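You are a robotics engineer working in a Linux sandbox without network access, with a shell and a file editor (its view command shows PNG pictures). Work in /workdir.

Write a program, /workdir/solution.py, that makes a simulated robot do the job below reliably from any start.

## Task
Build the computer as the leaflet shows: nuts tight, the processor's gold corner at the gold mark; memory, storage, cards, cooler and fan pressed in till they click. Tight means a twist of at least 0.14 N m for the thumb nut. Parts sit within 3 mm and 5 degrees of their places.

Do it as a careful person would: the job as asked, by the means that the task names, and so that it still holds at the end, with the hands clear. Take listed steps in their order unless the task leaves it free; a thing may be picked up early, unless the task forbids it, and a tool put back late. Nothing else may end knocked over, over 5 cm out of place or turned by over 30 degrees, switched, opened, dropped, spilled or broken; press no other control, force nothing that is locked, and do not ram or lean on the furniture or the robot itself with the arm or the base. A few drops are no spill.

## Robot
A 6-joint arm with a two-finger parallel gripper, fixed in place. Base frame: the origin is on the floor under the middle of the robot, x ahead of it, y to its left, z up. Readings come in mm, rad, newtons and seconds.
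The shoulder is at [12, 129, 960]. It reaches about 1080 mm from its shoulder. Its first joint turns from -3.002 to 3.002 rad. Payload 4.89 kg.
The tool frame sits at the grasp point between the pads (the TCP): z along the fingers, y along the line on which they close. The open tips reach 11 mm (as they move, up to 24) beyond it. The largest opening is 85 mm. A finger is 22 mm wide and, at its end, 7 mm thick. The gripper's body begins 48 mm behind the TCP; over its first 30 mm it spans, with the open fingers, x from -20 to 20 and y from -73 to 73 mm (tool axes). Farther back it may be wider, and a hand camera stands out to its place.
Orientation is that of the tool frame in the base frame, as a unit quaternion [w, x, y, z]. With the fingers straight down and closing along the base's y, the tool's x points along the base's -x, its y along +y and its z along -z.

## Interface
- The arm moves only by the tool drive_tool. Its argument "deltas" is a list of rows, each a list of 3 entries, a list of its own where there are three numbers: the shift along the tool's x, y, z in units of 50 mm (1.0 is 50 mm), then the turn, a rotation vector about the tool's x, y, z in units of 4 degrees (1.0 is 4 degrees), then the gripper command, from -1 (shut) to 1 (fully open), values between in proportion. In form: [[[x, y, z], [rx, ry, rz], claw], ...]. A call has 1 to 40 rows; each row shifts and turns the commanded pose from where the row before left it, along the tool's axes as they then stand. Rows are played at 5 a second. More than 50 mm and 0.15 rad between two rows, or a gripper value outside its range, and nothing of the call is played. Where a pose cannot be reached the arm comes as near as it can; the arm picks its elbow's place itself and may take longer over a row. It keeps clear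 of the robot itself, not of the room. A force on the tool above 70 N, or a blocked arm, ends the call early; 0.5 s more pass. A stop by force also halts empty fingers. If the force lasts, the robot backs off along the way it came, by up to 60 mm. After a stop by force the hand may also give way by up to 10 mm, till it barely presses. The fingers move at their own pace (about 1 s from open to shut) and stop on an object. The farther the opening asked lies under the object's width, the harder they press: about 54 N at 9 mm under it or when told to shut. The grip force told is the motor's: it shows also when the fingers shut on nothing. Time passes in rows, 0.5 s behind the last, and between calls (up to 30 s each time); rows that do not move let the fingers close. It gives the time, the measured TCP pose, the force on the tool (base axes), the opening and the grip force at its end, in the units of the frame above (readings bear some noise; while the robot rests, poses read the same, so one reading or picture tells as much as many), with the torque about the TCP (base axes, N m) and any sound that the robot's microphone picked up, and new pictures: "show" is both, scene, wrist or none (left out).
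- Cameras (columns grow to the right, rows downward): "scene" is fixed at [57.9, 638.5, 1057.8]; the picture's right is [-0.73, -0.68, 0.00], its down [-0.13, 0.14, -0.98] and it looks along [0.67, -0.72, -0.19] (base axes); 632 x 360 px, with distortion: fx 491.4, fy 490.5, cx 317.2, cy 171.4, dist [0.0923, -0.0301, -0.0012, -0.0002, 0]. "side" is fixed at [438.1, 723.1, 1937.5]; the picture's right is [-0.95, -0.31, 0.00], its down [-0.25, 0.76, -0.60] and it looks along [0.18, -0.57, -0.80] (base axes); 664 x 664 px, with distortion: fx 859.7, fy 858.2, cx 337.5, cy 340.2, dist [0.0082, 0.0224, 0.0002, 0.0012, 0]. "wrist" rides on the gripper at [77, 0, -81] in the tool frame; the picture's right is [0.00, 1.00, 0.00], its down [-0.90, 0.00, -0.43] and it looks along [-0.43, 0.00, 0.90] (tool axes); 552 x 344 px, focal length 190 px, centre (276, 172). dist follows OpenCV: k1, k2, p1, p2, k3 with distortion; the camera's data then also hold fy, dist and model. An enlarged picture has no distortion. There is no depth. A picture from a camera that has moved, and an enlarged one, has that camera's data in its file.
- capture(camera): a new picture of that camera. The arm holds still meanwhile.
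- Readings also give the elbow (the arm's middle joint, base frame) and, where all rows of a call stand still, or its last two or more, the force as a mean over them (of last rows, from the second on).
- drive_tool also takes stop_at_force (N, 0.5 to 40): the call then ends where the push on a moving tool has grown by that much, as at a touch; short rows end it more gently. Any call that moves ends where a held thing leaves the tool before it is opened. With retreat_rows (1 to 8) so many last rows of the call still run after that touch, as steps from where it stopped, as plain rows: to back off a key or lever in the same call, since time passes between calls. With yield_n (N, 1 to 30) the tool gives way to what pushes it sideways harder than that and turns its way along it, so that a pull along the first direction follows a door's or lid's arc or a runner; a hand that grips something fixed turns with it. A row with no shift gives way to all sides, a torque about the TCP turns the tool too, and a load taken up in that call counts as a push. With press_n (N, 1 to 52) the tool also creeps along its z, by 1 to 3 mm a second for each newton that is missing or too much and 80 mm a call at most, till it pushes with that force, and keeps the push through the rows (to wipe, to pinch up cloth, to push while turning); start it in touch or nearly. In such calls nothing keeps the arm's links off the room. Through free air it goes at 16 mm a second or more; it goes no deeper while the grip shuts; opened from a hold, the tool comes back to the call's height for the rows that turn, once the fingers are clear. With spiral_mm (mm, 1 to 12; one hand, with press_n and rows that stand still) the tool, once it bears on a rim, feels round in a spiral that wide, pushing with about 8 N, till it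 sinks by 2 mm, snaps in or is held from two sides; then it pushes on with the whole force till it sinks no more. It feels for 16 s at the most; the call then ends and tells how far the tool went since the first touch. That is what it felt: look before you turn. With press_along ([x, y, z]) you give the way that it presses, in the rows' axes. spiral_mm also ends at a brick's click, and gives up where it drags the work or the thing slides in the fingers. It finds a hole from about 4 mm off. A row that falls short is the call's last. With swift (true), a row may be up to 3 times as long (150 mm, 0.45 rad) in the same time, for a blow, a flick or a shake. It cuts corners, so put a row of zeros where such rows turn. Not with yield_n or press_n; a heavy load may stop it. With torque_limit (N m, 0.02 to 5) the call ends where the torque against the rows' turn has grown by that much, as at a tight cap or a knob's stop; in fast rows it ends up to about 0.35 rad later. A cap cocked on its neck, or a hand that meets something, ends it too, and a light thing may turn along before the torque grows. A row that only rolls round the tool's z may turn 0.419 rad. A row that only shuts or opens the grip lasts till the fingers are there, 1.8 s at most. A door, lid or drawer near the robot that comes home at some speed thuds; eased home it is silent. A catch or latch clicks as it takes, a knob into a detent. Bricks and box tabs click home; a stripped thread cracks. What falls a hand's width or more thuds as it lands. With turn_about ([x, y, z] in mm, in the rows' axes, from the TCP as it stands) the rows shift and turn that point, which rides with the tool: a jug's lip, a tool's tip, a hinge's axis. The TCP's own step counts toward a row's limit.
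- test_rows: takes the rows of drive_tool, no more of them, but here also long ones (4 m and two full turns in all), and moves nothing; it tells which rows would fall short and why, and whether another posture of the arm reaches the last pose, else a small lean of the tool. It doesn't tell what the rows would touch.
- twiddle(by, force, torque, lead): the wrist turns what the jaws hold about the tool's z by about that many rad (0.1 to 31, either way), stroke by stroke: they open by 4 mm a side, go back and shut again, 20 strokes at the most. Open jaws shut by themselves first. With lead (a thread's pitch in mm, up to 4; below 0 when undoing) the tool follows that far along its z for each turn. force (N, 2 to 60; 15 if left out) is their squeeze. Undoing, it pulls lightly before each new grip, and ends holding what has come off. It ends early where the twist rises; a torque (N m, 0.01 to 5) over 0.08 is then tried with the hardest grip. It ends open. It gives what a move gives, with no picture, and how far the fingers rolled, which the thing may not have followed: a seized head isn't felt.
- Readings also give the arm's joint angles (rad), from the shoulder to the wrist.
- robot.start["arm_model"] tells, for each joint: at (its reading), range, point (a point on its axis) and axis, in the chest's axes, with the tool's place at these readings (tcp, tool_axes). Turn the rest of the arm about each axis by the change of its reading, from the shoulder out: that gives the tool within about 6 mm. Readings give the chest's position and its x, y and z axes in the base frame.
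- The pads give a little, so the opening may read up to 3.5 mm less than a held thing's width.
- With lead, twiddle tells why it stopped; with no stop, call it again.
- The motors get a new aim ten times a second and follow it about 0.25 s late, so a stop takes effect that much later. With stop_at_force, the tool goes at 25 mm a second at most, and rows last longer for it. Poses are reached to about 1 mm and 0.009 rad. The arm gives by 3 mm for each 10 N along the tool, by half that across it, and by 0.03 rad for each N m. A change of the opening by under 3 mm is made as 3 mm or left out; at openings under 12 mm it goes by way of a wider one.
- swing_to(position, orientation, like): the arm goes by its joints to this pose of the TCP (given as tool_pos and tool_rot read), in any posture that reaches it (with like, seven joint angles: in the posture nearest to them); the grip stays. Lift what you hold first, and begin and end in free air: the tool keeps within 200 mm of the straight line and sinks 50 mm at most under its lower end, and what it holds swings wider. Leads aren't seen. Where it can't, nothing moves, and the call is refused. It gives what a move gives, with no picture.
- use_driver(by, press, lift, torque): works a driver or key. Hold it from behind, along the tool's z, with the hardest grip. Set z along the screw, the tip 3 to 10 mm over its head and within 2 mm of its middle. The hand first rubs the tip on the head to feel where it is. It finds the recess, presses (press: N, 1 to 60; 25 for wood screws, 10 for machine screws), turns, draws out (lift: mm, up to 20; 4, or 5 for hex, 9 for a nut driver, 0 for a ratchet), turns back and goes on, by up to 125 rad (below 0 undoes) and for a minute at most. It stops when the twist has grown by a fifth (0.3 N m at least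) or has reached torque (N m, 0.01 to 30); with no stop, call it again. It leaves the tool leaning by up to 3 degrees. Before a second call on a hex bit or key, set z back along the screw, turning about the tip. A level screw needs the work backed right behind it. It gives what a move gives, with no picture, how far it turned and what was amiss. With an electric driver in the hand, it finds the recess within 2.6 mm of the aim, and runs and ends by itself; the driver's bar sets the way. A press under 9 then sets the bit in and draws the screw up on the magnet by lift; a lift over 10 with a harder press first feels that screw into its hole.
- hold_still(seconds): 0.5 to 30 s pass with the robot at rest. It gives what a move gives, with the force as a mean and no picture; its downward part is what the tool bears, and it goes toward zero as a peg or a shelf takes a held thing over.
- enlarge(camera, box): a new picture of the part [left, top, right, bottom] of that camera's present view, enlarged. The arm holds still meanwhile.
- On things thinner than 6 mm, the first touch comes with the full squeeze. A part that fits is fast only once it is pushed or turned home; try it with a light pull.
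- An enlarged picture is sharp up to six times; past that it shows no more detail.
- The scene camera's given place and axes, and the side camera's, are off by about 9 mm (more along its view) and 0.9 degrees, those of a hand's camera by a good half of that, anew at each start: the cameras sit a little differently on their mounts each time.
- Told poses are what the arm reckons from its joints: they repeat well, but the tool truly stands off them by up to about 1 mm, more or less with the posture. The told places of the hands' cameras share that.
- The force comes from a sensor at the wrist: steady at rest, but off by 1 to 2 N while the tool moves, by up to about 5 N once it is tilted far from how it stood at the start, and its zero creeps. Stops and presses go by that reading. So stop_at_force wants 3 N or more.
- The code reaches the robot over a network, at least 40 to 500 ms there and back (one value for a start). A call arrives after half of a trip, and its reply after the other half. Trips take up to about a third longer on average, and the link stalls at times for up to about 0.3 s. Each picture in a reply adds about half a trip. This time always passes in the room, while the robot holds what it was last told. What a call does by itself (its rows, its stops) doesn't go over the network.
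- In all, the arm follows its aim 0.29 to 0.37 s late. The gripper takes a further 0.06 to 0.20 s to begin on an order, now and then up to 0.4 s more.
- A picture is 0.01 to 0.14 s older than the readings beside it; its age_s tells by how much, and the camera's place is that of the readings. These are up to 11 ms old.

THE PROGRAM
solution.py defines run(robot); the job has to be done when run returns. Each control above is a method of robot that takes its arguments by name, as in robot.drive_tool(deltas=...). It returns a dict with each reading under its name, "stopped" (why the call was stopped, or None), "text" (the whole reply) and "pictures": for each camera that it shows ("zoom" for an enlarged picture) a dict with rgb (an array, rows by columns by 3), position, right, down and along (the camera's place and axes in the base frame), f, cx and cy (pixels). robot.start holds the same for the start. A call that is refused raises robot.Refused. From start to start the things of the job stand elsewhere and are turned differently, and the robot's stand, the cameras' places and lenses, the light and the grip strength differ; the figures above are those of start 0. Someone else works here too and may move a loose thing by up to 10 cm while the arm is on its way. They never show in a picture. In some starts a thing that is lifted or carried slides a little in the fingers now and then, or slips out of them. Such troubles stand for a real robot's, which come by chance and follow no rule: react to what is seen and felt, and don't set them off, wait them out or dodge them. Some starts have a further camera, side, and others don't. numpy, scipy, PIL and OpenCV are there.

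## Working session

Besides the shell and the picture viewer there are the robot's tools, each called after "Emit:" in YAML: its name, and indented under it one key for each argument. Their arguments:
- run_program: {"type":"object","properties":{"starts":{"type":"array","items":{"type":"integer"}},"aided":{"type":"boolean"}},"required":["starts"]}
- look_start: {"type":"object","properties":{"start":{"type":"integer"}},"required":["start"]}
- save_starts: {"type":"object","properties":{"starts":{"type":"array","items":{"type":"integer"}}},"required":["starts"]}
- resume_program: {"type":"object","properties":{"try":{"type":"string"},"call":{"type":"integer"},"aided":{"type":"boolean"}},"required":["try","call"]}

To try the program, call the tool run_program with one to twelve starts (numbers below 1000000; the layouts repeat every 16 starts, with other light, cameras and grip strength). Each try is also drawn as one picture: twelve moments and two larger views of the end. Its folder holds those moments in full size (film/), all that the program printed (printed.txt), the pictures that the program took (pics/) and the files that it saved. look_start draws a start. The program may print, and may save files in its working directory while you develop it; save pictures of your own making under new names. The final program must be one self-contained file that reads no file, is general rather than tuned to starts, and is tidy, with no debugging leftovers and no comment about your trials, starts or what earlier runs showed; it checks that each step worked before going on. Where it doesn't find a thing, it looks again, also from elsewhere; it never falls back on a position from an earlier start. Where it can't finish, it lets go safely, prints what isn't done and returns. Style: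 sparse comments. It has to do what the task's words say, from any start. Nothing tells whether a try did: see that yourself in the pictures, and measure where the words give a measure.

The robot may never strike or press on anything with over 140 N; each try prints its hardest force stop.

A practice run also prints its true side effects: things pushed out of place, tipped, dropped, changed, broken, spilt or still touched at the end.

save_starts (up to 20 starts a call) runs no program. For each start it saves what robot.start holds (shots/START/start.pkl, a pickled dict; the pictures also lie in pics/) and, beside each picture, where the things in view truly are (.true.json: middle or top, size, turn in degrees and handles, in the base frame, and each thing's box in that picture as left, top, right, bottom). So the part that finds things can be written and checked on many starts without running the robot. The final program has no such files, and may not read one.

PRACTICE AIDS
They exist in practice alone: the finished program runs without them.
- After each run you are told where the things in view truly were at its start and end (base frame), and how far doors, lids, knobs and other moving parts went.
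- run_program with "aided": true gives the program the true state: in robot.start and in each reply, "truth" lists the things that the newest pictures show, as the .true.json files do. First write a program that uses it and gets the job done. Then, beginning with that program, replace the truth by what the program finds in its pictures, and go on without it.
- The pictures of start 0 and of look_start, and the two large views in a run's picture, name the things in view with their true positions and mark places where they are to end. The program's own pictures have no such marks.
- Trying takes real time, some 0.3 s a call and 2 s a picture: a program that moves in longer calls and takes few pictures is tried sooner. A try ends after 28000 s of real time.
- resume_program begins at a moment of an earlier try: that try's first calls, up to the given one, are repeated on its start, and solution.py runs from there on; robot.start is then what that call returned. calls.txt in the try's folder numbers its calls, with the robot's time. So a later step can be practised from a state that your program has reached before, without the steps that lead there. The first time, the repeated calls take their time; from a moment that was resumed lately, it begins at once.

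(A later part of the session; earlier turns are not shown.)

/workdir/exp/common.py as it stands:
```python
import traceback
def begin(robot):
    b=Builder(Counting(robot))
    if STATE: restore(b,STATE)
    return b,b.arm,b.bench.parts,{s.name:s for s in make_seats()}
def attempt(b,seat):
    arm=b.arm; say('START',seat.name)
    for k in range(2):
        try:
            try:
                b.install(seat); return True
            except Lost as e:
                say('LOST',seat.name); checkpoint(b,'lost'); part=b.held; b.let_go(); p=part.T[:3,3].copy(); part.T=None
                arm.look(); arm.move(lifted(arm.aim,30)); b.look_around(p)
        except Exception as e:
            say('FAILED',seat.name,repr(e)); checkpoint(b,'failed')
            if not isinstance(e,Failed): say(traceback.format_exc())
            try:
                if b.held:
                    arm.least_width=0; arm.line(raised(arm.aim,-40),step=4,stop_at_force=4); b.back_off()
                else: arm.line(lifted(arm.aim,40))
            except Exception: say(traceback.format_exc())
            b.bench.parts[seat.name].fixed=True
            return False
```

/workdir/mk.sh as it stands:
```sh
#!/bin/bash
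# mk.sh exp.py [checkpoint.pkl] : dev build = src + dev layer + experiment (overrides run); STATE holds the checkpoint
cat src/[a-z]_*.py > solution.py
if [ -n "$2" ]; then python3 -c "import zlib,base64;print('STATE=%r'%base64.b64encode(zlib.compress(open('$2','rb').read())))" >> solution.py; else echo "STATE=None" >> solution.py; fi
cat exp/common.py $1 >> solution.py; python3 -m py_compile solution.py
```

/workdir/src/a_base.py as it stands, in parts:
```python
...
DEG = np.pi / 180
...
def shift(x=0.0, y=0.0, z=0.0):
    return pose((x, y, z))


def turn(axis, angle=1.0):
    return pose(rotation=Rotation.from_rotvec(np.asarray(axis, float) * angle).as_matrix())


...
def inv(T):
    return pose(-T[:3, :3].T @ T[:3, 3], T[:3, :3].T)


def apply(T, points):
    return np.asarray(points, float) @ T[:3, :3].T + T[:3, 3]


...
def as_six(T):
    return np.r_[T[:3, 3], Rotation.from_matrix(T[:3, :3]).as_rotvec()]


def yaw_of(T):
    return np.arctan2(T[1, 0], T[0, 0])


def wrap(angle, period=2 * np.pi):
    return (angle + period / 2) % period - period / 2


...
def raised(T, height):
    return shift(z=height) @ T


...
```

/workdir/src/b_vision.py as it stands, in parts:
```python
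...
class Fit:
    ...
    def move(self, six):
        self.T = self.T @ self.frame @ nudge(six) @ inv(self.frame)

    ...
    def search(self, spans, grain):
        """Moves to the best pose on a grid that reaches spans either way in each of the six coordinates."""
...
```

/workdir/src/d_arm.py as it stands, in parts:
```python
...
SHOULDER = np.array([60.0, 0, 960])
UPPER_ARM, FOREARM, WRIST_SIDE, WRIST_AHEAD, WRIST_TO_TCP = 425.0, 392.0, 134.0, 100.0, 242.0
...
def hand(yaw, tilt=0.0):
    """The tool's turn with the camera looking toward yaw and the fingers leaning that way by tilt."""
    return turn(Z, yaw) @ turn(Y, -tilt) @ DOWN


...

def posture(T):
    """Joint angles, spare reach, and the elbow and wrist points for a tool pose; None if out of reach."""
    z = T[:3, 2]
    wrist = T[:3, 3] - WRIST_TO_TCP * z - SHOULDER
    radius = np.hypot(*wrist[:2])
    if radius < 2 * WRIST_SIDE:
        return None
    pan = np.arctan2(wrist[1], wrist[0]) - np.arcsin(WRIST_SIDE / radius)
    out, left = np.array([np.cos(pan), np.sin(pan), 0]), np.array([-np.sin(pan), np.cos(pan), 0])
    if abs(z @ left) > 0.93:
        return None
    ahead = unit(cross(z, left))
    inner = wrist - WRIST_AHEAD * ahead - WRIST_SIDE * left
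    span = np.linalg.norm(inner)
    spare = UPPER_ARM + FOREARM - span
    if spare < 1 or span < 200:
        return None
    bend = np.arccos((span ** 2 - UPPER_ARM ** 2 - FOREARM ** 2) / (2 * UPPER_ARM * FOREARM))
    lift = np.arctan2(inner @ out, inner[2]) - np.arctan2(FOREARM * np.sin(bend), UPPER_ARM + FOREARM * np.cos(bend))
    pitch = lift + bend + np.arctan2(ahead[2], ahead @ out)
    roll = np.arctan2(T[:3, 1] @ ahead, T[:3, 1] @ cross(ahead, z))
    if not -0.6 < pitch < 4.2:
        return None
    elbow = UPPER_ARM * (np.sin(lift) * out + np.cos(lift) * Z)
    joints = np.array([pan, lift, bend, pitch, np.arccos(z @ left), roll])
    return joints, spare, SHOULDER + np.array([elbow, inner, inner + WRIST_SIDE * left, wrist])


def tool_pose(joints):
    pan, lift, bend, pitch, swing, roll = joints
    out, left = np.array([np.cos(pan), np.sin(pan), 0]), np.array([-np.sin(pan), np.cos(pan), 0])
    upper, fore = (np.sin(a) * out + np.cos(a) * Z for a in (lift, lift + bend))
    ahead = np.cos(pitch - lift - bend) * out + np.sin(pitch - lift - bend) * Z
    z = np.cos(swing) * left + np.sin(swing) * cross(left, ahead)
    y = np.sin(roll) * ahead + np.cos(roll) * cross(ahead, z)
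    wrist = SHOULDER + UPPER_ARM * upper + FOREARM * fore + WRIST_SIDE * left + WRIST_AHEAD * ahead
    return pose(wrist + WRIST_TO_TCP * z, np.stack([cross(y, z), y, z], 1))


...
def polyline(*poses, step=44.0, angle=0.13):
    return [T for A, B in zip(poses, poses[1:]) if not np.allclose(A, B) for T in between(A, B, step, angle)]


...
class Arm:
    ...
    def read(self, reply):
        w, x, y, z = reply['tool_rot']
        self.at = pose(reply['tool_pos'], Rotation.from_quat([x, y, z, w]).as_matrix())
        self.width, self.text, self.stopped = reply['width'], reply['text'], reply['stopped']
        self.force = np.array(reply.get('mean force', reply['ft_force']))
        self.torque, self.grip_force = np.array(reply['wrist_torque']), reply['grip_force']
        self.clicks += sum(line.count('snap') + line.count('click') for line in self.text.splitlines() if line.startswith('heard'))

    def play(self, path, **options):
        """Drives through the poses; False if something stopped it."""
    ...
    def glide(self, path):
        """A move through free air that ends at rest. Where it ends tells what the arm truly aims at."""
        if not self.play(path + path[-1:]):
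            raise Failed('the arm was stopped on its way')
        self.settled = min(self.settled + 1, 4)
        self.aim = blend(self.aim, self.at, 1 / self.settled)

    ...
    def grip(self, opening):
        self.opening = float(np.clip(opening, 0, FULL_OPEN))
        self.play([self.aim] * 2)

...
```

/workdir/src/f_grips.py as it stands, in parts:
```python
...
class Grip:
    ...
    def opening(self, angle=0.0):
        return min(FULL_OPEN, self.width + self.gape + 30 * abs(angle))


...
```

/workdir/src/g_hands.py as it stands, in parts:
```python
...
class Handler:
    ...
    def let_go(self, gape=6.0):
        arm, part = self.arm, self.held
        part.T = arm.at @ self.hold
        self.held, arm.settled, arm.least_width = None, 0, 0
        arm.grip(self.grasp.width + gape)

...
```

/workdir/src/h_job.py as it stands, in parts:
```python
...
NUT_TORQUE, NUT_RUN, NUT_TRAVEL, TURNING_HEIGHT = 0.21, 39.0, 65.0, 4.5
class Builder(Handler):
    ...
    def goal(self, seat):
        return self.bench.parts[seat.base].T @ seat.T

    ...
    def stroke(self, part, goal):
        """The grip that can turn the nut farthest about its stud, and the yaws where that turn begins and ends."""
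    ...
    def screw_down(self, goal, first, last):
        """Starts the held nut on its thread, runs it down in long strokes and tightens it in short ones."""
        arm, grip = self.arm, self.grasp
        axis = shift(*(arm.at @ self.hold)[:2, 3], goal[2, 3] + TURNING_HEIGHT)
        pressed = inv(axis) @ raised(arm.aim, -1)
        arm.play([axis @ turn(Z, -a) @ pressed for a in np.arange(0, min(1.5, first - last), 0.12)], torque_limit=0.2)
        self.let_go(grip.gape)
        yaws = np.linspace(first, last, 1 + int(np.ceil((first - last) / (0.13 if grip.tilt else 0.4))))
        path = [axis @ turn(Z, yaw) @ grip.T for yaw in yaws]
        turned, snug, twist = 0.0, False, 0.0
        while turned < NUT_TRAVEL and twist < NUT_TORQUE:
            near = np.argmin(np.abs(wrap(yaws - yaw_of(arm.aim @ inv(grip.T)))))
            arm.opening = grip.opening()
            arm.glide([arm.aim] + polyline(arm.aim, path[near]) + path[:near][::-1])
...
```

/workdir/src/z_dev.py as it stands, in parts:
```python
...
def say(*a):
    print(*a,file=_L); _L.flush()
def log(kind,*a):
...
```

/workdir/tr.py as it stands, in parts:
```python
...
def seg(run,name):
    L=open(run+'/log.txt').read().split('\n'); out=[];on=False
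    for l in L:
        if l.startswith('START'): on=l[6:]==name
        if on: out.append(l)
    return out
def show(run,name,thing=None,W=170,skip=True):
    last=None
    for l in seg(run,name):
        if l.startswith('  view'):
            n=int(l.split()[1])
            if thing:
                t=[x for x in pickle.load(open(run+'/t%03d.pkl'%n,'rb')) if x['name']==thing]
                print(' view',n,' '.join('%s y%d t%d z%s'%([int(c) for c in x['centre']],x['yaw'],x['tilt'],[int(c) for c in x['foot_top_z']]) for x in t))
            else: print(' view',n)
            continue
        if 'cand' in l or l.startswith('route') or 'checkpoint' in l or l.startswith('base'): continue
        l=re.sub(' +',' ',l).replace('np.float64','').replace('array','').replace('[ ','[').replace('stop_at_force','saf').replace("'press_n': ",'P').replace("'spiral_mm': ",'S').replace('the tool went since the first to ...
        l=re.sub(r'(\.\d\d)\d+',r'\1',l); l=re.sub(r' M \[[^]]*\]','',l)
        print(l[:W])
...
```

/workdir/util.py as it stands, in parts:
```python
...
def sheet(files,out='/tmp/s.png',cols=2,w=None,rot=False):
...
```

```bash
cd /workdir
python3 - <<'E'
import pickle,glob,re,numpy as np
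for run in sorted(glob.glob('runs/020_start*')):
    cur=None; prev=None; out=[]
    for l in open(run+'/log.txt'):
        if l.startswith('START'): cur=l[6:].strip()
        if l.startswith('  view'):
            n=int(l.split()[1])
            try: t=pickle.load(open('%s/t%03d.pkl'%(run,n),'rb'))
            except: continue
            if prev:
                for a in t:
                    same=[b for b in prev if b['name']==a['name']]
                    if not same or len(same)!=sum(b['name']==a['name'] for b in t): continue
                    d=min(np.linalg.norm(np.subtract(a['centre'],b['centre'])) for b in same)
                    mine=cur and a['name'].split()[-1] in cur
                    if d>4 and (not mine or (a['foot_top_z'][0]<744 and 0)): out.append('%s moved %d during %s #%d'%(a['name'],d,cur,n))
                    elif d>4 and a['foot_top_z'][0]<744: out.append('(own %s %d #%d)'%(a['name'],d,n))
            prev=t
    print(run[-2:],'; '.join(out))
E
for s in 20 22 29; do grep "^confirm\|^START\|^found" runs/020_start$s/log.txt | awk '/^START/{n=$2} /^confirm/{ if ($(NF-1)<0.5 && $(NF-3)<0.7) print n": "$0 }' | cut -c1-120 | head -8; done
```

```text
16 (own thumb nut 74 #109)
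17 (own cooler 24 #234)
18 (own spacer 77 #61); mainboard moved 6 during nut 3 #192; spacer moved 4 during nut 3 #192; spacer moved 4 during nut 3 #192; (own cooler 23 #319)
19 
20 (own cooler 25 #287)
21 (own processor 79 #172)
22 (own spacer 50 #45); (own spacer 106 #100); (own cooler 24 #262); drive moved 11 during power supply #370
24 cooler moved 16 during fan #303
25 (own memory stick 12 #188); memory stick moved 7 during cooler #267
28 (own mainboard 24 #123)
29 mainboard moved 6 during nut 3 #183; spacer moved 6 during nut 3 #183; spacer moved 5 during nut 3 #183; (own memory stick 28 #239); (own cooler 23 #322); drive moved 15 during power supply #435
30 (own spacer 48 #29)
memory: confirm memory stick 1 [-1.8  -5.5  -0.23  0.02  0.    0.02] sup 0.51 q 0.47 384
memory: confirm memory stick 1 [-1.04  5.32 -0.29  0.    0.    0.  ] sup 0.47 q 0.40 367
fan: confirm fan [-5.72  1.6   0.89 -0.    0.    0.  ] sup 0.68 q 0.40 248
spacer: confirm spacer 2 [-0.42 -1.62  0.01  0.   -0.   -0.  ] sup 0.14 q 0.03 109
spacer: confirm spacer 2 [ 0.71  0.34  0.   -0.   -0.   -0.  ] sup 0.06 q 0.01 87
```

```bash
cd /workdir; grep -h STROKE runs/020_start*/log.txt | sed 's/np.float64//g; s/\(\.[0-9][0-9]\)[0-9]*/\1/g' | tr '\n' ';'; echo; python3 - <<'E'
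from tr import *
for s,a,b in((18,16,34),(22,14,30)):
    L=[l for l in seg('runs/020_start%d'%s,'nut 3') if l.startswith(('  #','twist','NUT'))]
    for l in L[a-8:b-8]: print(re.sub(r'(\.\d\d)\d+',r'\1',re.sub(' +',' ',l).replace('[ ','[').replace('torque_limit','tl'))[:170])
    print()
E
```

```text
STROKE 5.60 ((0, 0, 13), 0, 0) ((2.42), (-3.17));STROKE 5.60 ((0, 0, 13), 0, 0) ((2.42), (-3.17));STROKE 2.40 ((0, 0, 13), 0, 22) ((0.92), (-1.47));STROKE 5.60 ((0, 0, 13), 0, 0) ((2.29), (-3.30));STROKE 5.40 ((0, 0, 13), 0, 0) ((2.48), (-2.91));STROKE 5.60 ((0, 0, 13), 0, 0) ((2.33), (-3.26));STROKE 1.00 ((0, 0, 13), 0, 30) ((-0.16), (-1.16));STROKE 5.60 ((0, 0, 13), 0, 0) ((2.27), (-3.32));STROKE 5.60 ((0, 0, 13), 0, 0) ((2.31), (-3.28));STROKE 5.60 ((0, 0, 13), 0, 0) ((1.95), (-3.64));STROKE 2.40 ((0, 0, 13), 0, 8) ((0.97), (-1.42));STROKE 5.60 ((0, 0, 13), 0, 0) ((2.42), (-3.17));
 #127 258.6 n6 at [963. -257.9 797.8] e [0.3 0.4 9.7] [-2 -1 3] F [0.4 0.6 0.8] M [-0.09 0.03 -0.04] w 20.7 g 52 {'stop_at_force': 5} stopped in row 5: touch
 #128 262.1 n13 at [961.4 -251.9 797.5] e [-0.6 -1.9 0.7] [2 -2 -5] F [-2.3 -4.5 3.1] M [0.02 0.08 -0.01] w 20.7 g 52 {'tl': 0.2} 
 #129 264.0 n2 at [961.3 -252. 797.5] e [-0.7 -2. 0.7] [0 -1 -7] F [1.3 -0.5 0.6] M [0.03 0.19 0. ] w 31.5 g 0 
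 #130 267.7 n14 at [963.3 -258.9 796.4] e [-0.5 -0.8 0.2] [0 2 3] F [0.4 0.3 0.4] M [-0.09 0.09 -0.04] w 31.5 g 0 
 #131 274.0 n21 at [963.4 -252.4 795.7] e [-3.1 -4. -0.5] [-4 13 -2] F [-10.1 -8.6 1.4] M [-0.1 0.22 -0.01] w 20.7 g 20 {'tl': 0.25} 
twist 0.08 2.4
 #132 280.0 n21 at [962.4 -257.6 795.6] e [-1.4 0.5 -0.6] [-1 -3 -2] F [0.4 0.5 0.4] M [-0.1 0.08 -0.04] w 31.9 g 0 
 #133 285.9 n21 at [962.5 -253.3 795.3] e [-4. -4.9 -0.9] [-8 8 -4] F [-8.5 -10.1 -0.4] M [-0.11 0.27 -0.03] w 20.3 g 19 {'tl': 0.25} 
twist 0.06 4.8
 #134 292.0 n21 at [962.3 -257.1 795.9] e [-1.5 1. -0.3] [3 1 1] F [0.4 0.2 0.7] M [-0.08 0.08 -0.02] w 31.5 g 0 
 #135 298.9 n21 at [961.8 -251.8 795.5] e [-4.7 -3.4 -0.7] [-7 6 -7] F [-8.4 -6. -0.2] M [-0.12 0.26 -0.06] w 20.7 g 20 {'tl': 0.25} 
twist 0.01 7.2
 #136 304.8 n21 at [961.4 -256.9 796.2] e [-2.4 1.2 -0. ] [-3 0 2] F [0.1 0.4 0.4] M [-0.09 0.02 -0.06] w 31.5 g 0 
 #137 310.7 n21 at [960.8 -252.1 795.6] e [-5.7 -3.7 -0.6] [-5 7 -7] F [-9.2 -7.5 0.1] M [-0.11 0.34 -0.04] w 20.3 g 18 {'tl': 0.25} 
twist 0.08 9.6
 #138 316.4 n21 at [960.8 -256.9 796.1] e [-3. 1.2 -0.1] [1 -2 -4] F [0.6 0. 0.9] M [-0.08 0.12 -0.02] w 31.5 g 0 
 #139 321.9 n21 at [960.5 -252.9 795.6] e [-6. -4.5 -0.6] [-7 9 -4] F [-6.4 -10. -0.5] M [-0.1 0.26 -0.02] w 20.3 g 19 {'tl': 0.25} 
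twist 0.07 12.0

 #145 263.8 n5 at [1008.7 -153.1 807.5] e [0.7 -0. -0.4] [-1 1 -2] F [-0.1 -1.1 -0.5] M [0.2 -0.04 0.12] w 20.8 g 61 {'stop_at_force': 5} 
 #147 265.4 n2 at [1008.2 -152.1 804.6] e [0.2 0.5 -0.2] [0 -1 -2] F [-0.1 -1.4 -0.1] M [0.24 -0.02 0.13] w 20.8 g 61 
 #148 266.7 n6 at [1008.1 -152.3 802.5] e [0.1 0.3 16.6] [0 -6 -2] F [0. -1.2 0. ] M [0.23 -0.04 0.13] w 20.8 g 61 {'stop_at_force': 5} stopped in row 4: touch
 #149 271.3 n8 at [1005.9 -152.3 795.9] e [-2.1 0.2 -6.7] [-6 -2 7] F [-1.1 -0.6 6.6] M [0.24 -0.05 0.17] w 20.8 g 60 {'press_n': 9.9, 'spiral_mm': 3} the tool went since
 #150 272.7 n3 at [1005.8 -152.3 795.9] e [-0.1 0. 0. ] [-1 -2 2] F [0.5 -1.6 1.2] M [0.28 0. 0.18] w 20.8 g 61 {'press_n': 1.0} 
 #151 275.3 n9 at [1011. -145.6 796.3] e [0.4 0.9 1.4] [3 0 1] F [-1.5 1.3 2.4] M [-0.02 0.06 -0.04] w 20.8 g 61 {'tl': 0.2} 
 #152 277.1 n2 at [1011. -145.5 796.2] e [0.4 1. 1.3] [3 -1 -2] F [0.8 -0.2 -1.2] M [-0.06 0.06 -0.05] w 31.7 g 0 
 #153 280.0 n11 at [1009.6 -152.4 794.2] e [2.9 0.4 0.1] [2 -8 -5] F [7.9 -0.6 0.2] M [0.2 -0.25 -0.07] w 31.7 g 1 
 #154 283.2 n10 at [1010.8 -145.5 794.4] e [-0.1 1.9 0.3] [2 6 16] F [12.1 1.5 1.2] M [0.14 -0.04 0.07] w 20.3 g 15 {'tl': 0.25} 
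twist 0.1 1.0
 #155 286.8 n10 at [1006.8 -152.7 794.7] e [0.1 0.1 0.6] [-2 -4 -2] F [10. -1.6 0.6] M [0.2 -0.27 -0.11] w 31.7 g 0 
 #156 288.6 n2 at [1005.5 -151.4 794.7] e [-1.4 0.6 0.6] [-1 -1 12] F [7.5 -0.8 1.1] M [0.13 -0.22 0.16] w 20.3 g 61 
twists [0. 0.27]
NUT turned 1.12 0.26
 #157 290.6 n2 at [1005.3 -151.9 794. ] e [-1.6 0.1 -0.1] [-2 -3 14] F [0.2 -3. -1.2] M [0.12 -0.05 0.11] w 32.0 g 0 
 #158 291.8 n2 at [985.3 -145.9 828. ] e [-2.4 0.6 -0.8] [2 9 6] F [0.1 -1.2 -1. ] M [0.21 -0.06 0.1 ] w 32.0 g 0 
```

```bash
cd /workdir; grep -n "checkpoint" runs/020_start18/log.txt | sed -n '14,20p'; python3 - <<'E'
from tr import *
import numpy as np
for run in sorted(glob.glob('runs/020_start*')):
    L=[l for n in(3,4) for l in seg(run,'nut %d'%n) if "'torque_limit': 0.25" in l]
    F=[np.hypot(*map(float,re.search(r' F \[([^]]*)\]',l)[1].split()[:2])) for l in L]
    print(run[-2:],np.round(F).astype(int))
E
cat > exp/e10.py <<'E'
def rows_of(path):
    return [[(s[:3]/50).tolist(),(s[3:]/(4*DEG)).tolist(),0.0] for s in (as_six(inv(A)@B) for A,B in zip(path,path[1:]))]
def run(robot):
    b,arm,P,S=begin(robot)
    seat=S['nut 3']; part=b.held; goal=b.goal(seat); grip,first,last=b.stroke(part,goal); grip=b.grasp
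    for way in (-0.8,-0.3,0.35):
        for tilt in (45,65,90):
            for z in (760,825,900):
                path=[arm.aim,turn(Z,way)@shift(750,0,950)@hand(0,tilt*DEG)]+[turn(Z,way)@shift(r,0,z)@hand(0,tilt*DEG) for r in range(800,380,-20)]
                say('TEST',way,tilt,z,robot.test_rows(deltas=rows_of(path))['text'].replace('\n',' | ')[:300])
    axis=shift(*(arm.at@b.hold)[:2,3],goal[2,3]+TURNING_HEIGHT)
    pressed=inv(axis)@raised(arm.aim,-1)
    arm.play([axis@turn(Z,-a)@pressed for a in np.arange(0,1.5,0.12)],torque_limit=0.2)
    b.let_go(grip.gape)
    yaws=np.linspace(first,last,20); path=[axis@turn(Z,y)@grip.T for y in yaws]
    for k,opt in enumerate(({},dict(yield_n=3),dict(yield_n=3),dict(yield_n=5),dict(yield_n=3,about=1),dict(yield_n=3,about=1),{})):
        near=np.argmin(np.abs(wrap(yaws-yaw_of(arm.aim@inv(grip.T)))))
        arm.opening=grip.opening(); arm.settled=0
        arm.glide([arm.aim]+polyline(arm.aim,path[near])+path[:near][::-1]); arm.move(path[0])
        say('stroke',k,opt)
        arm.grip(grip.width-3)
        if opt.get('about'):
            w=arm.aim[2,:3]*(yaws[1]-yaws[0])/(4*DEG); pt=apply(inv(arm.aim),axis[:3,3]+(0,0,10))
            arm.read(b.arm.robot.drive_tool(deltas=[[[0,0,0],w.tolist(),(grip.width-3)/42.5-1]]*19,turn_about=pt.tolist(),yield_n=3))
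            log('play',arm,[arm.aim,path[-1]],opt); arm.aim=arm.at.copy()
        else:
            arm.play(path[1:],**opt)
            if opt: arm.aim=arm.at.copy()
        say('  nut in hand at',(arm.at@inv(grip.T))[:3,3])
    for k,box in enumerate(([200,110,450,252],[290,150,395,210])):
        pickle.dump(robot.enlarge(camera='scene',box=box)['pictures'],open('scene%d.pkl'%k,'wb'))
E
./mk.sh exp/e10.py runs/020_start18/cp127.pkl
```

```text
314:== checkpoint 105 taken mainboard cpu 47
326:== checkpoint 111 touched mainboard cpu 49
336:== checkpoint 114 done mainboard cpu 50
350:== checkpoint 121 taken nut 3 cpu 50
362:== checkpoint 127 touched nut 3 cpu 50
461:== checkpoint 192 done nut 3 cpu 51
474:== checkpoint 199 taken storage module cpu 51
16 [4 2 6 3 5 3 3]
17 [4 0 3 2 3 0 1]
18 [13 13 10 12 12 12 12 14 15 14 14  1  1  2  1 12 12 14]
19 [3 3 1 0 1 0 2]
20 [4 1 1 4 4 1 1]
21 [3 0 1 1 0 0 0]
22 [12]
24 [1 1 0 1 0 1 1]
25 [0 0 1 4 3 1 1]
28 [1 2 3 3 3 1 1]
29 [ 2  7  8 10 10 11 10 11  7 10  7  7  7  8  7  8  9]
30 [6 6 4 4 4 4 4]
```

Emit:
resume_program:
  try: "020_start18"
  call: 127

```text
start 18: the program ran to its end; ended at 369 s after 59 calls; force stops 0; side effects: pc nut2 is still touched; picture: runs/021_start18/film.png
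truly, at the start (base frame, mm): mainboard middle [887.0, 130.0, 756.0], turned -91.0 degrees; spacer middle [728.0, -35.0, 747.0], turned 127.0 degrees; spacer middle [654.0, -155.0, 747.0], turned 111.0 degrees; spacer middle [780.0, -430.0, 747.0], turned -91.0 degrees; spacer middle [725.0, -87.0, 747.0], turned -125.0 degrees; processor middle [702.0, 25.0, 754.0], turned -90.0 degrees; power supply middle [767.0, -541.0, 781.0], turned 22.0 degrees; drive middle [925.0, -555.0, 778.0], turned 0.0 degrees; thumb nut middle [730.0, -367.0, 747.0], turned -3.0 degrees; thumb nut middle [709.0, -171.0, 747.0], turned 168.0 degrees; thumb nut middle [704.0, -295.0, 747.0], turned 114.0 degrees; thumb nut middle [730.0, -430.0, 747.0], turned -87.0 degrees; storage module middle [670.0, -594.0, 747.0], turned -51.0 degrees; memory stick middle [839.0, -515.0, 761.0], turned 0.0 degrees; memory stick middle [879.0, -515.0, 761.0], turned 0.0 degrees; cooler middle [687.0, 196.0, 782.0], turned 99.0 degrees
truly, at the end (base frame, mm): mainboard middle [869.0, -155.0, 780.0], turned -90.0 degrees; spacer middle [776.0, -56.0, 757.0], turned 124.0 degrees; spacer middle [964.0, -255.0, 757.0], turned 125.0 degrees; spacer middle [775.0, -254.0, 757.0], turned -42.0 degrees; spacer middle [964.0, -56.0, 757.0], turned -111.0 degrees; processor middle [702.0, 25.0, 754.0], turned -90.0 degrees; power supply middle [767.0, -541.0, 781.0], turned 22.0 degrees; drive middle [925.0, -555.0, 778.0], turned 0.0 degrees; thumb nut middle [730.0, -367.0, 747.0], turned -3.0 degrees; thumb nut middle [709.0, -171.0, 747.0], turned 168.0 degrees; thumb nut middle [964.0, -254.0, 777.0], turned -174.0 degrees; thumb nut middle [730.0, -430.0, 747.0], turned -87.0 degrees; storage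 module middle [670.0, -594.0, 747.0], turned -51.0 degrees; memory stick middle [839.0, -515.0, 761.0], turned 0.0 degrees; memory stick middle [879.0, -515.0, 761.0], turned 0.0 degrees; cooler middle [687.0, 196.0, 782.0], turned 99.0 degrees
```

```bash
cd /workdir; grep "^TEST" runs/021_start18/log.txt | cut -c1-210 | sed -n '1,4p'; grep "^TEST" runs/021_start18/log.txt | python3 -c "
import sys,re
for l in sys.stdin:
    a=l.split(); m=re.search(r'rows? (\d+)',l); print(a[1:4], m and 800-20*(int(m[1])-2), end='; ')
"; echo; grep -v "^TEST" runs/021_start18/log.txt | sed 's/  */ /g; s/\[ /[/g' | cut -c1-190 | tail -36
```

```text
TEST -0.8 45 760 would fall short: row 15, 16, 17, 18, 19, 20, 21, 22 (row 15: the arm would meet the robot's body; short by 15.0 mm and 0.0 rad; another posture of the arm reaches the last pose)
TEST -0.8 45 825 would fall short: row 19, 20, 21, 22 (row 19: the arm would meet the robot's body; short by 10.0 mm and 0.0 rad; another posture of the arm reaches the last pose)
TEST -0.8 45 900 would fall short: row 19, 20, 21, 22 (row 19: the arm would meet the robot's body; short by 9.0 mm and 0.0 rad; another posture of the arm reaches the last pose)
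TEST -0.8 65 760 would fall short: row 12, 13, 14, 15, 16, 17, 18, 19, 20, 21, 22 (row 12: the arm would meet the robot's body; short by 23.0 mm and 0.0 rad; no clear posture reaches the last pose from here; it
['-0.8', '45', '760'] 540; ['-0.8', '45', '825'] 460; ['-0.8', '45', '900'] 460; ['-0.8', '65', '760'] 600; ['-0.8', '65', '825'] 600; ['-0.8', '65', '900'] 480; ['-0.8', '90', '760'] 680; ['-0.8', '90', '825'] 660; ['-0.8', '90', '900'] 620; ['-0.3', '45', '760'] 480; ['-0.3', '45', '825'] 480; ['-0.3', '45', '900'] 480; ['-0.3', '65', '760'] 580; ['-0.3', '65', '825'] 560; ['-0.3', '65', '900'] 500; ['-0.3', '90', '760'] 700; ['-0.3', '90', '825'] 680; ['-0.3', '90', '900'] 640; ['0.35', '45', '760'] 480; ['0.35', '45', '825'] 460; ['0.35', '45', '900'] 460; ['0.35', '65', '760'] 540; ['0.35', '65', '825'] 520; ['0.35', '65', '900'] 500; ['0.35', '90', '760'] 700; ['0.35', '90', '825'] 680; ['0.35', '90', '900'] 640; 
 #134 289.0 n21 at [962.7 -257.5 795.8] e [-1.2 0.5 -0.4] [-3 -5 1] F [0.4 0.4 0.5] M [-0.11 0.08 -0.04] w 31.5 g 0 
 #135 290.4 n2 at [963.7 -258. 797. ] e [-0.2 -0. 0.8] [2 3 1] F [0.8 0.4 0.2] M [-0.1 0.13 -0.01] w 31.5 g 0 
stroke 1 {'yield_n': 3}
 #136 292.2 n2 at [961.6 -256.7 797. ] e [-2.2 1.3 0.4] [4 9 2] F [-7.4 4.1 1.9] M [0.03 0.18 -0.05] w 20.3 g 19 
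 #137 297.0 n19 at [964.6 -253.6 796.3] e [-2. -5.3 0.1] [8 34 -68] F [-11.8 -4.3 -0.4] M [0.03 0.36 -0.03] w 20.3 g 19 {'yield_n': 3} 
 nut in hand at [963.88 -258.76 769.89]
 #138 303.3 n22 at [966.8 -255.6 797.1] e [2.9 2.4 0.9] [6 -10 5] F [-0.2 0.3 0.1] M [-0.07 -0.02 -0.08] w 31.5 g 0 
 #139 304.6 n2 at [964.2 -257.7 795.8] e [0.3 0.3 -0.4] [-2 -4 4] F [-0.1 1. 0.5] M [-0.17 0.01 -0.08] w 31.5 g 0 
stroke 2 {'yield_n': 3}
 #140 306.9 n2 at [962.7 -256.4 795.8] e [-1.4 1.4 -0.2] [-1 14 -1] F [-5.9 3.5 1.2] M [-0.02 0.11 0. ] w 20.7 g 19 
 #141 311.9 n19 at [964.2 -251.5 795.5] e [-2.4 -3.2 -0.7] [6 25 -38] F [-12.6 -2.5 -1. ] M [-0.02 0.24 -0.06] w 20.7 g 20 {'yield_n': 3} 
 nut in hand at [963.87 -256.73 769.09]
 #142 318.4 n22 at [965.2 -255.6 796.5] e [1.3 2.4 0.3] [-3 -14 3] F [0.2 0.3 0.2] M [-0.07 0.03 -0.06] w 31.9 g 0 
 #143 319.7 n2 at [964.3 -257.2 796.9] e [0.4 0.8 0.7] [-1 8 3] F [0.4 0.4 0.3] M [-0.09 0.09 -0.05] w 31.9 g 0 
stroke 3 {'yield_n': 5}
 #144 321.2 n2 at [963.1 -255.7 797. ] e [-1. 1.9 0.4] [2 7 3] F [-4. 3.5 1.2] M [0.04 0.18 -0.04] w 20.3 g 18 
 #145 326.0 n19 at [963.9 -252.2 796.5] e [-2.7 -3.9 0.3] [-5 5 -17] F [-6. -4.8 0.6] M [-0.22 0.29 -0.05] w 20.3 g 19 {'yield_n': 5} 
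 nut in hand at [964.19 -257.72 770.15]
 #146 332.1 n22 at [965.5 -254.3 796.3] e [1.6 3.7 0.1] [9 -8 4] F [0.2 0.8 0.6] M [-0.15 0.06 -0.07] w 31.5 g 0 
 #147 333.4 n2 at [964.2 -258.4 796.3] e [0.3 -0.4 0.1] [-4 2 2] F [0.2 0. 0.4] M [-0.04 0.06 -0.04] w 31.5 g 0 
stroke 4 {'yield_n': 3, 'about': 1}
 #148 335.1 n2 at [962.5 -255.8 796.2] e [-1.6 2.4 -0.1] [1 7 2] F [-5.5 4.4 1.5] M [0.06 0.16 -0.01] w 20.3 g 19 
 #149 339.8 n1 at [963.7 -252.2 795.4] e [-2.9 -3.9 -0.8] [3 14 -20] F [-12. -3.9 0.4] M [-0.06 0.22 -0.02] w 20.3 g 19 {'yield_n': 3, 'about': 1} 
 nut in hand at [963.76 -257.5 769. ]
 #150 345.7 n22 at [966.6 -254.8 797. ] e [2.7 3.2 0.8] [0 -8 2] F [0.7 0.9 0.1] M [-0.15 0.1 -0.05] w 31.5 g 0 
 #151 347.1 n2 at [964.2 -258.5 796. ] e [0.3 -0.5 -0.2] [2 1 -4] F [0.1 1.2 0.2] M [-0.19 0.03 -0.09] w 31.5 g 0 
stroke 5 {'yield_n': 3, 'about': 1}
 #152 349.4 n2 at [961.8 -256.8 795.9] e [-2.3 1.4 -0.2] [2 3 0] F [-5. 3.2 1.1] M [-0.04 0.09 -0.04] w 20.7 g 19 
 #153 354.1 n1 at [963.6 -251.5 795.5] e [-3. -3.2 -0.7] [8 22 -21] F [-10.1 -2.8 -0.1] M [-0.09 0.2 -0.04] w 20.3 g 20 {'yield_n': 3, 'about': 1} 
 nut in hand at [963.42 -256.66 769.08]
 #154 360.0 n22 at [965.7 -255.5 796.8] e [1.8 2.5 0.6] [-3 -7 6] F [0.4 0.1 0.3] M [-0.04 0.06 -0.05] w 31.5 g 0 
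 #155 361.3 n2 at [964.1 -257.7 796.8] e [0.2 0.3 0.6] [1 -2 -4] F [0.8 0.4 0.8] M [-0.09 0.14 -0.04] w 31.5 g 0 
stroke 6 {}
 #156 363.6 n2 at [962.4 -256.2 797. ] e [-1.6 1.6 0.5] [3 7 -1] F [-7. 4.3 2.6] M [-0.01 0.31 0.01] w 20.7 g 19 
 #157 368.5 n19 at [963.5 -252. 796.4] e [-3.1 -3.7 0.2] [-4 4 -3] F [-8.1 -6.6 -0.5] M [-0.12 0.32 -0.07] w 20.7 g 19 
 nut in hand at [963.91 -257.48 770.04]
```

```bash
cd /workdir; python3 - <<'E'
from dev import *
import re
for l in open('runs/021_start18/log.txt'):
    if l.startswith('TEST'):
        a=l.split(); way,tilt,z=map(float,a[1:4]); m=re.search(r'row (\d+): ([^;]*); short by ([\d.]+)',l)
        r=800-20*(int(m[1])-2)+float(m[3]); T=turn(Z,way)@shift(r,0,z)@hand(0,tilt*DEG); p=posture(T)
        print(way,tilt,z,int(r),m[2][-12:],p and (p[0].round(2),p[2][1].round(),p[2][2].round()))
E
```

```text
-0.8 45.0 760.0 555 robot's body (array([-1.32,  0.81,  2.5 ,  4.03,  1.21, -0.39]), array([ 119., -235.,  866.]), array([ 249., -202.,  866.]))
-0.8 45.0 825.0 470 robot's body None
-0.8 45.0 900.0 469 robot's body None
-0.8 65.0 760.0 623 robot's body None
-0.8 65.0 825.0 613 robot's body None
-0.8 65.0 900.0 495 robot's body None
-0.8 90.0 760.0 697 he shoulder) None
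-0.8 90.0 825.0 678 he shoulder) None
-0.8 90.0 900.0 640 he shoulder) None
-0.3 45.0 760.0 500 robot's body None
-0.3 45.0 825.0 486 robot's body None
-0.3 45.0 900.0 485 robot's body None
-0.3 65.0 760.0 585 robot's body None
-0.3 65.0 825.0 576 robot's body None
-0.3 65.0 900.0 511 robot's body None
-0.3 90.0 760.0 715 he shoulder) None
-0.3 90.0 825.0 696 he shoulder) None
-0.3 90.0 900.0 659 he shoulder) None
0.35 45.0 760.0 500 robot's body None
0.35 45.0 825.0 483 robot's body None
0.35 45.0 900.0 482 robot's body None
0.35 65.0 760.0 552 he shoulder) None
0.35 65.0 825.0 529 he shoulder) None
0.35 65.0 900.0 506 robot's body None
0.35 90.0 760.0 715 he shoulder) None
0.35 90.0 825.0 695 he shoulder) None
0.35 90.0 900.0 657 he shoulder) None
```

View /workdir/start0/pics/000_side.png

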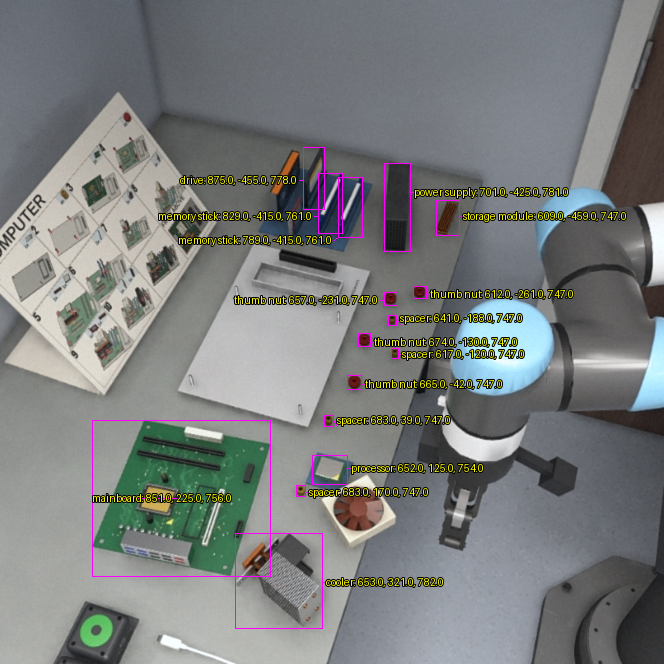

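```bash
cd /workdir; grep "^TEST" runs/021_start18/log.txt | sed -n '7p' | cut -c1-250; python3 - <<'E'
import dev,re,inspect
from dev import *
src=open('src/d_arm.py').read(); s=src[src.index('def posture'):src.index('def tool_pose')].replace('-0.6 < pitch < 4.2','-9 < pitch < 9').replace('radius < 2 * WRIST_SIDE','radius<140').replace('span < 200','span<50')
exec(s)
for l in open('runs/021_start18/log.txt'):
    if l.startswith('TEST'):
        a=l.split(); way,tilt,z=map(float,a[1:4]); m=re.search(r'row (\d+): ([^;]*); short by ([\d.]+)',l)
        r=800-20*(int(m[1])-2)+float(m[3]); T=turn(Z,way)@shift(r,0,z)@hand(0,tilt*DEG); p=posture(T)
        print(way,int(tilt),int(z),int(r),m[2][-5:],p[0][1:4].round(2),p[2][1].round(),int(np.hypot(*(p[2][1]-SHOULDER)[:2])))
E
python3 - <<'E'
import pickle
d=pickle.load(open('/workdir/shots/0/start.pkl','rb'))
print([ (j['at'],j['range']) for j in d['arm_model']['joints']] if 'joints' in d['arm_model'] else d['arm_model'])
E
```

```text
TEST -0.8 90 760 would fall short: row 8, 9, 10, 11, 12, 13, 14, 15, 16, 17, 18, 19, 20, 21, 22 (row 8: joint 4 at its end (1 is at the shoulder); short by 17.0 mm and 0.0 rad; no clear posture reaches the last pose from here)
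-0.8 45 760 555  body [0.81 2.5  4.03] [ 119. -235.  866.] 242
-0.8 45 825 470  body [0.57 2.79 4.01] [  69. -144.  936.] 143
-0.8 45 900 469  body [0.06 2.78 3.48] [  69. -143. 1011.] 142
-0.8 65 760 623  body [1.09 2.27 4.44] [ 140. -281.  774.] 292
-0.8 65 825 613  body [0.89 2.38 4.35] [ 133. -272.  839.] 281
-0.8 65 900 495  body [0.68 2.79 4.46] [  59. -142.  919.] 141
-0.8 90 760 697 lder) [1.35 1.84 4.77] [ 191. -371.  660.] 393
-0.8 90 825 678 lder) [1.19 2.   4.77] [ 176. -355.  725.] 373
-0.8 90 900 640 lder) [1.   2.21 4.77] [ 148. -321.  800.] 332
-0.3 45 760 500  body [0.93 2.69 4.31] [ 162. -123.  867.] 160
-0.3 45 825 486  body [0.59 2.79 4.06] [ 147. -113.  933.] 143
-0.3 45 900 485  body [0.07 2.78 3.54] [ 146. -113. 1008.] 142
-0.3 65 760 585  body [1.15 2.4  4.63] [ 220. -167.  774.] 231
-0.3 65 825 576  body [0.94 2.52 4.53] [ 210. -162.  839.] 220
-0.3 65 900 511  body [0.7  2.79 4.51] [ 139. -118.  917.] 141
-0.3 90 760 715 lder) [1.35 1.84 4.77] [ 369. -245.  660.] 393
-0.3 90 825 696 lder) [1.19 2.   4.77] [ 349. -238.  725.] 373
-0.3 90 900 659 lder) [1.   2.2  4.77] [ 309. -223.  800.] 334
0.35 45 760 500  body [0.93 2.68 4.35] [223. -14. 864.] 164
0.35 45 825 483  body [0.61 2.79 4.12] [203. -17. 930.] 143
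0.35 45 900 482  body [0.1  2.78 3.61] [ 202.  -17. 1005.] 142
0.35 65 760 552 lder) [1.21 2.47 4.78] [256. -16. 773.] 196
0.35 65 825 529 lder) [1.03 2.63 4.75] [228. -21. 839.] 169
0.35 65 900 506  body [0.71 2.79 4.57] [199. -25. 914.] 140
0.35 90 760 715 lder) [1.35 1.84 4.76] [454.  29. 660.] 395
0.35 90 825 695 lder) [1.19 2.   4.77] [433.  22. 725.] 373
0.35 90 900 657 lder) [1.   2.21 4.77] [393.   8. 800.] 333
{'at': [0.35308, -0.06702, 0.0, 1.78233, 1.71601, 1.57062, 0.35325], 'range': [[-2.96706, 2.96706], [-1.65806, 1.95477], [0.0, 0.0], [0.03491, 2.86234], [-1.15192, 4.76475], [-2.96706, 2.96706], [-3.05433, 3.05433]], 'point': [[60.0, 0.0, 0.0], [12.3, 129.5, 0.0], [12.3, 129.5, 0.0], [30.9, -3.3, 424.0], [394.8, 130.9, 367.6], [350.9, 250.0, 367.6], [444.8, 284.7, 267.7]], 'axis': [[0.0, 0.0, 1.0], [-0.3459, 0.9383, 0.0], [0.0, 0.0, 0.0], [-0.3459, 0.9383, 0.0], [0.3459, -0.9383, 0.0], [-0.9383, -0.3459, -0.0008], [0.0007, 0.0004, -1.0]], 'slides': [False, False, False, False, False, False, False], 'tcp': [444.9, 284.7, 125.7], 'tool_axes': [[-1.0, 0.0002, -0.0007], [0.0002, 1.0, 0.0004], [0.0007, 0.0004, -1.0]]}
```

```bash
cd /workdir; python3 - <<'E'
from dev import *
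ims=[]
for k in (0,1):
    p=pickle.load(open('runs/021_start18/scene%d.pkl'%k,'rb'))['zoom']; print({a:(b if a!='rgb' else b.shape) for a,b in p.items()}); ims.append(p['rgb'])
p=pickle.load(open('shots/2/start.pkl','rb'))['pictures']['scene']; print({a:(b if a!='rgb' else b.shape) for a,b in p.items()})
sheet(ims,cols=2,w=632)
E
sed -n '60,200p' dev.py
```

```text
{'position': array([ -15.2,  381.4, 1189.7]), 'right': array([-0.55, -0.83,  0.  ]), 'down': array([-0.27,  0.18, -0.95]), 'along': array([ 0.79, -0.52, -0.32]), 'f': 1251.1, 'cx': 296.6, 'cy': 154.5, 'age_s': 0.027, 'rgb': (357, 632, 3)}
{'position': array([ -15.2,  381.4, 1189.7]), 'right': array([-0.55, -0.83,  0.  ]), 'down': array([-0.27,  0.18, -0.95]), 'along': array([ 0.79, -0.52, -0.32]), 'f': 2958.7, 'cx': 165.9, 'cy': 127.4, 'age_s': 0.033, 'rgb': (357, 632, 3)}
{'position': array([ 143.1,  564.2, 1140.6]), 'right': array([-0.76, -0.64,  0.  ]), 'down': array([-0.18,  0.22, -0.96]), 'along': array([ 0.62, -0.73, -0.29]), 'f': 497.1, 'cx': 317.2, 'cy': 171.4, 'fy': 496.2, 'dist': array([ 0.09, -0.03, -0.  , -0.  ,  0.  ]), 'model': 'radial', 'age_s': 0.118, 'rgb': (360, 632, 3)}
                H+=J.T@(J*wt[:,None]); g+=J.T@(miss*wt)
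            sl=slice(n+6*j,n+6*j+6); H[sl,sl]+=np.diag(f.slack**-2); g[sl]-=as_six(inv(f.start)@f.T)/f.slack**2
        H[:n,:n]+=np.eye(n)/prior**2; g[:n]-=np.array([P[k]-P0[k] for k in keys])/prior**2
        d=np.linalg.solve(H,g)
        for i,k in enumerate(keys): P[k]+=d[i]
        for j,f in enumerate(fits): f.T=f.T@nudge(d[n+6*j:n+6*j+6])
    sg=np.sqrt(np.diag(np.linalg.inv(H)))
    print(' '.join('%s=%.2f%s'%(k,P[k],'?' if sg[i]>.3 else '') for i,k in enumerate(keys)))
    for f in fits: f.shape=build(P)
    return P
def B(P,n): return [P[n+k] for k in('x0','x1','y0','y1')]
def mk(**kw):
    P={}
    for n,v in kw.items():
        if np.isscalar(v): P[n]=float(v)
        else:
            for k,x in zip(('x0','x1','y0','y1','z1','z0'),v): P[n+k]=float(x)
    return P
def last(): return sorted(glob.glob('/workdir/runs/*'))[-1]
def loadview(run,n,mount=None,white=None):
    d=pickle.load(open('%s/v%03d.pkl'%(run,n),'rb')); T=d['told']
    v=View(dict(rgb=cv2.imdecode(d['png'],1),f=d['f'],cx=d['centre'][0]+.5,cy=d['centre'][1]+.5,position=T[:3,3],right=T[:3,0],down=T[:3,1],along=T[:3,2]),d['tool'],d['width'],d['mount'] if mount is None else mount,d.get('white',np.ones(3)) if white is None else white); v.n=n
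    return v
def truth(s):
    return json.load(open('/workdir/shots/%d/pics/000_side.true.json'%(s%16)))['things']
```

View /tmp/s.png

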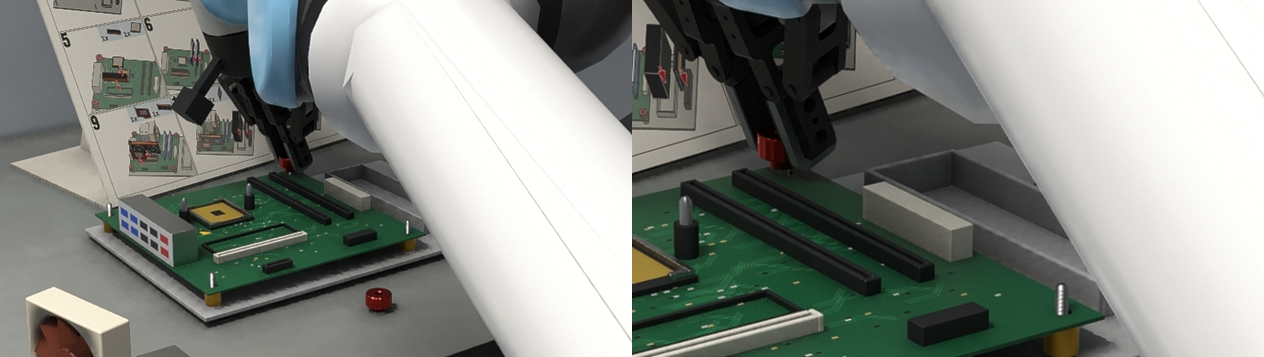

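```bash
cd /workdir
for s in 20 22; do python3 tr.py 020 $s fan cooler 150 | grep -v "^held\|^confirm" | uniq | grep -B3 -A1 "heard\|RESULT" | grep -v "^--" | sed 's/ at \[[^]]*\]//' | head -24; echo; done
```

```text
 off [1.23 0.84 40.16 -0.35 -6.25 4.93]
 #331 689.6 n8 e [2.2 0.1 0.2] [8 -6 23] F [-0.2 -0.5 8.6] w 81.2 g 55 {P52.0, S3} went: [1.4, -0.4, -1.8]
 off [2.24 0.5 38.71 7.23 -7.46 25.13]
RESULT fan clicks 0 height 38.7
 off [2.24 0.5 38.71 7.23 -7.46 25.13]
 #332 690.8 n2 e [0.1 0.3 -1.8] [-1 0 -6] F [0.1 -8.5 5.3] w 81.2 g 55 
 #333 692.1 n2 e [-1.1 4.3 -2.6] [6 13 10] F [-1.2 -0.2 -1. ] w 80.9 g 54 heard: pop
 view 334 [907, 13, 828] y-89 t1 z[774, 883]
 #337 696.1 n2 e [-0.5 0.8 -0.8] [-5 7 1] F [-1.5 -2. 0.9] w 80.9 g 55 
 #338 698.9 n12 e [0.6 1.5 11.7] [0 6 0] F [-0.4 0.2 -1.4] w 80.9 g 54 {'saf': 5} stopped in row 10: touch
 off [0.43 1.54 7.7 -0.15 5.94 -0.48]
 #339 700.5 n4 e [1.7 -1.4 -11. ] [7 0 2] F [1.7 -2.8 11.4] w 80.3 g 53 {P52.0} heard: snap
 #340 702.0 n3 e [-1.2 1.1 0.4] [-7 -3 -4] F [2. -4.9 7.5] w 80.3 g 53 {P1.9} heard: pop
 #341 703.5 n3 e [0. 0.3 0.2] [-4 0 0] F [1.1 -4.8 1.6] w 80.3 g 52 {P1.9} 
 off [0.59 -0.05 -2.81 -3.34 -2.58 -1.5 ]
RESULT fan clicks 1 height -2.8
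 #342 705.4 n2 e [-0.1 -0.1 0.1] [0 0 0] F [-1.4 0.5 -0.2] w 85.2 g 0 

 #314 661.5 n10 e [0.4 -0.1 0.1] [0 1 4] F [-5.3 -0.8 9.8] w 80.0 g 58 {P1.4} 
 #315 662.9 n3 e [0. 0. 0.] [-1 1 0] F [-4.7 -0.4 0.8] w 80.0 g 58 {P1.4} 
 off [0.7 0.11 15.74 36.68 -0.22 5.07]
RESULT fan clicks 0 height 15.7
 off [0.7 0.11 15.74 36.68 -0.22 5.07]
 #316 664.7 n5 e [0.4 -1.8 -13. ] [18 16 -5] F [3.3 -2.9 -22.5] w 80.0 g 57 
 #317 665.9 n2 e [0.3 2.7 11.9] [-21 -18 0] F [1. -0.3 -2.2] w 80.0 g 58 heard: pop
 view 318 [957, -37, 827] y-90 t0 z[774, 880]
 off [0.73 4.27 42. -92.77 18.62 -5.9 ]
 #324 690.0 n4 e [0.2 -0.2 0.1] [1 1 0] F [-1.6 -2.9 6.1] w 80.0 g 58 {P6.3} 
 off [0.91 4.1 42.11 -91.41 19.99 -6.24]
RESULT fan clicks 0 height 42.1
 off [0.91 4.1 42.11 -91.41 19.99 -6.24]
 off [-0.81 0.24 42.65 -0.76 6.15 0.69]
 #332 714.7 n8 e [0.6 -21.6 -11.8] [-85 -3 16] F [1.1 -1.6 13. ] w 80.0 g 59 {P52.0, S3} went: [0.5, -20.9, -12.2]
 off [-0.57 -21.88 29.76 -82.28 6.45 16.47]
RESULT fan clicks 0 height 29.8
 off [-0.57 -21.88 29.76 -82.28 6.45 16.47]
```

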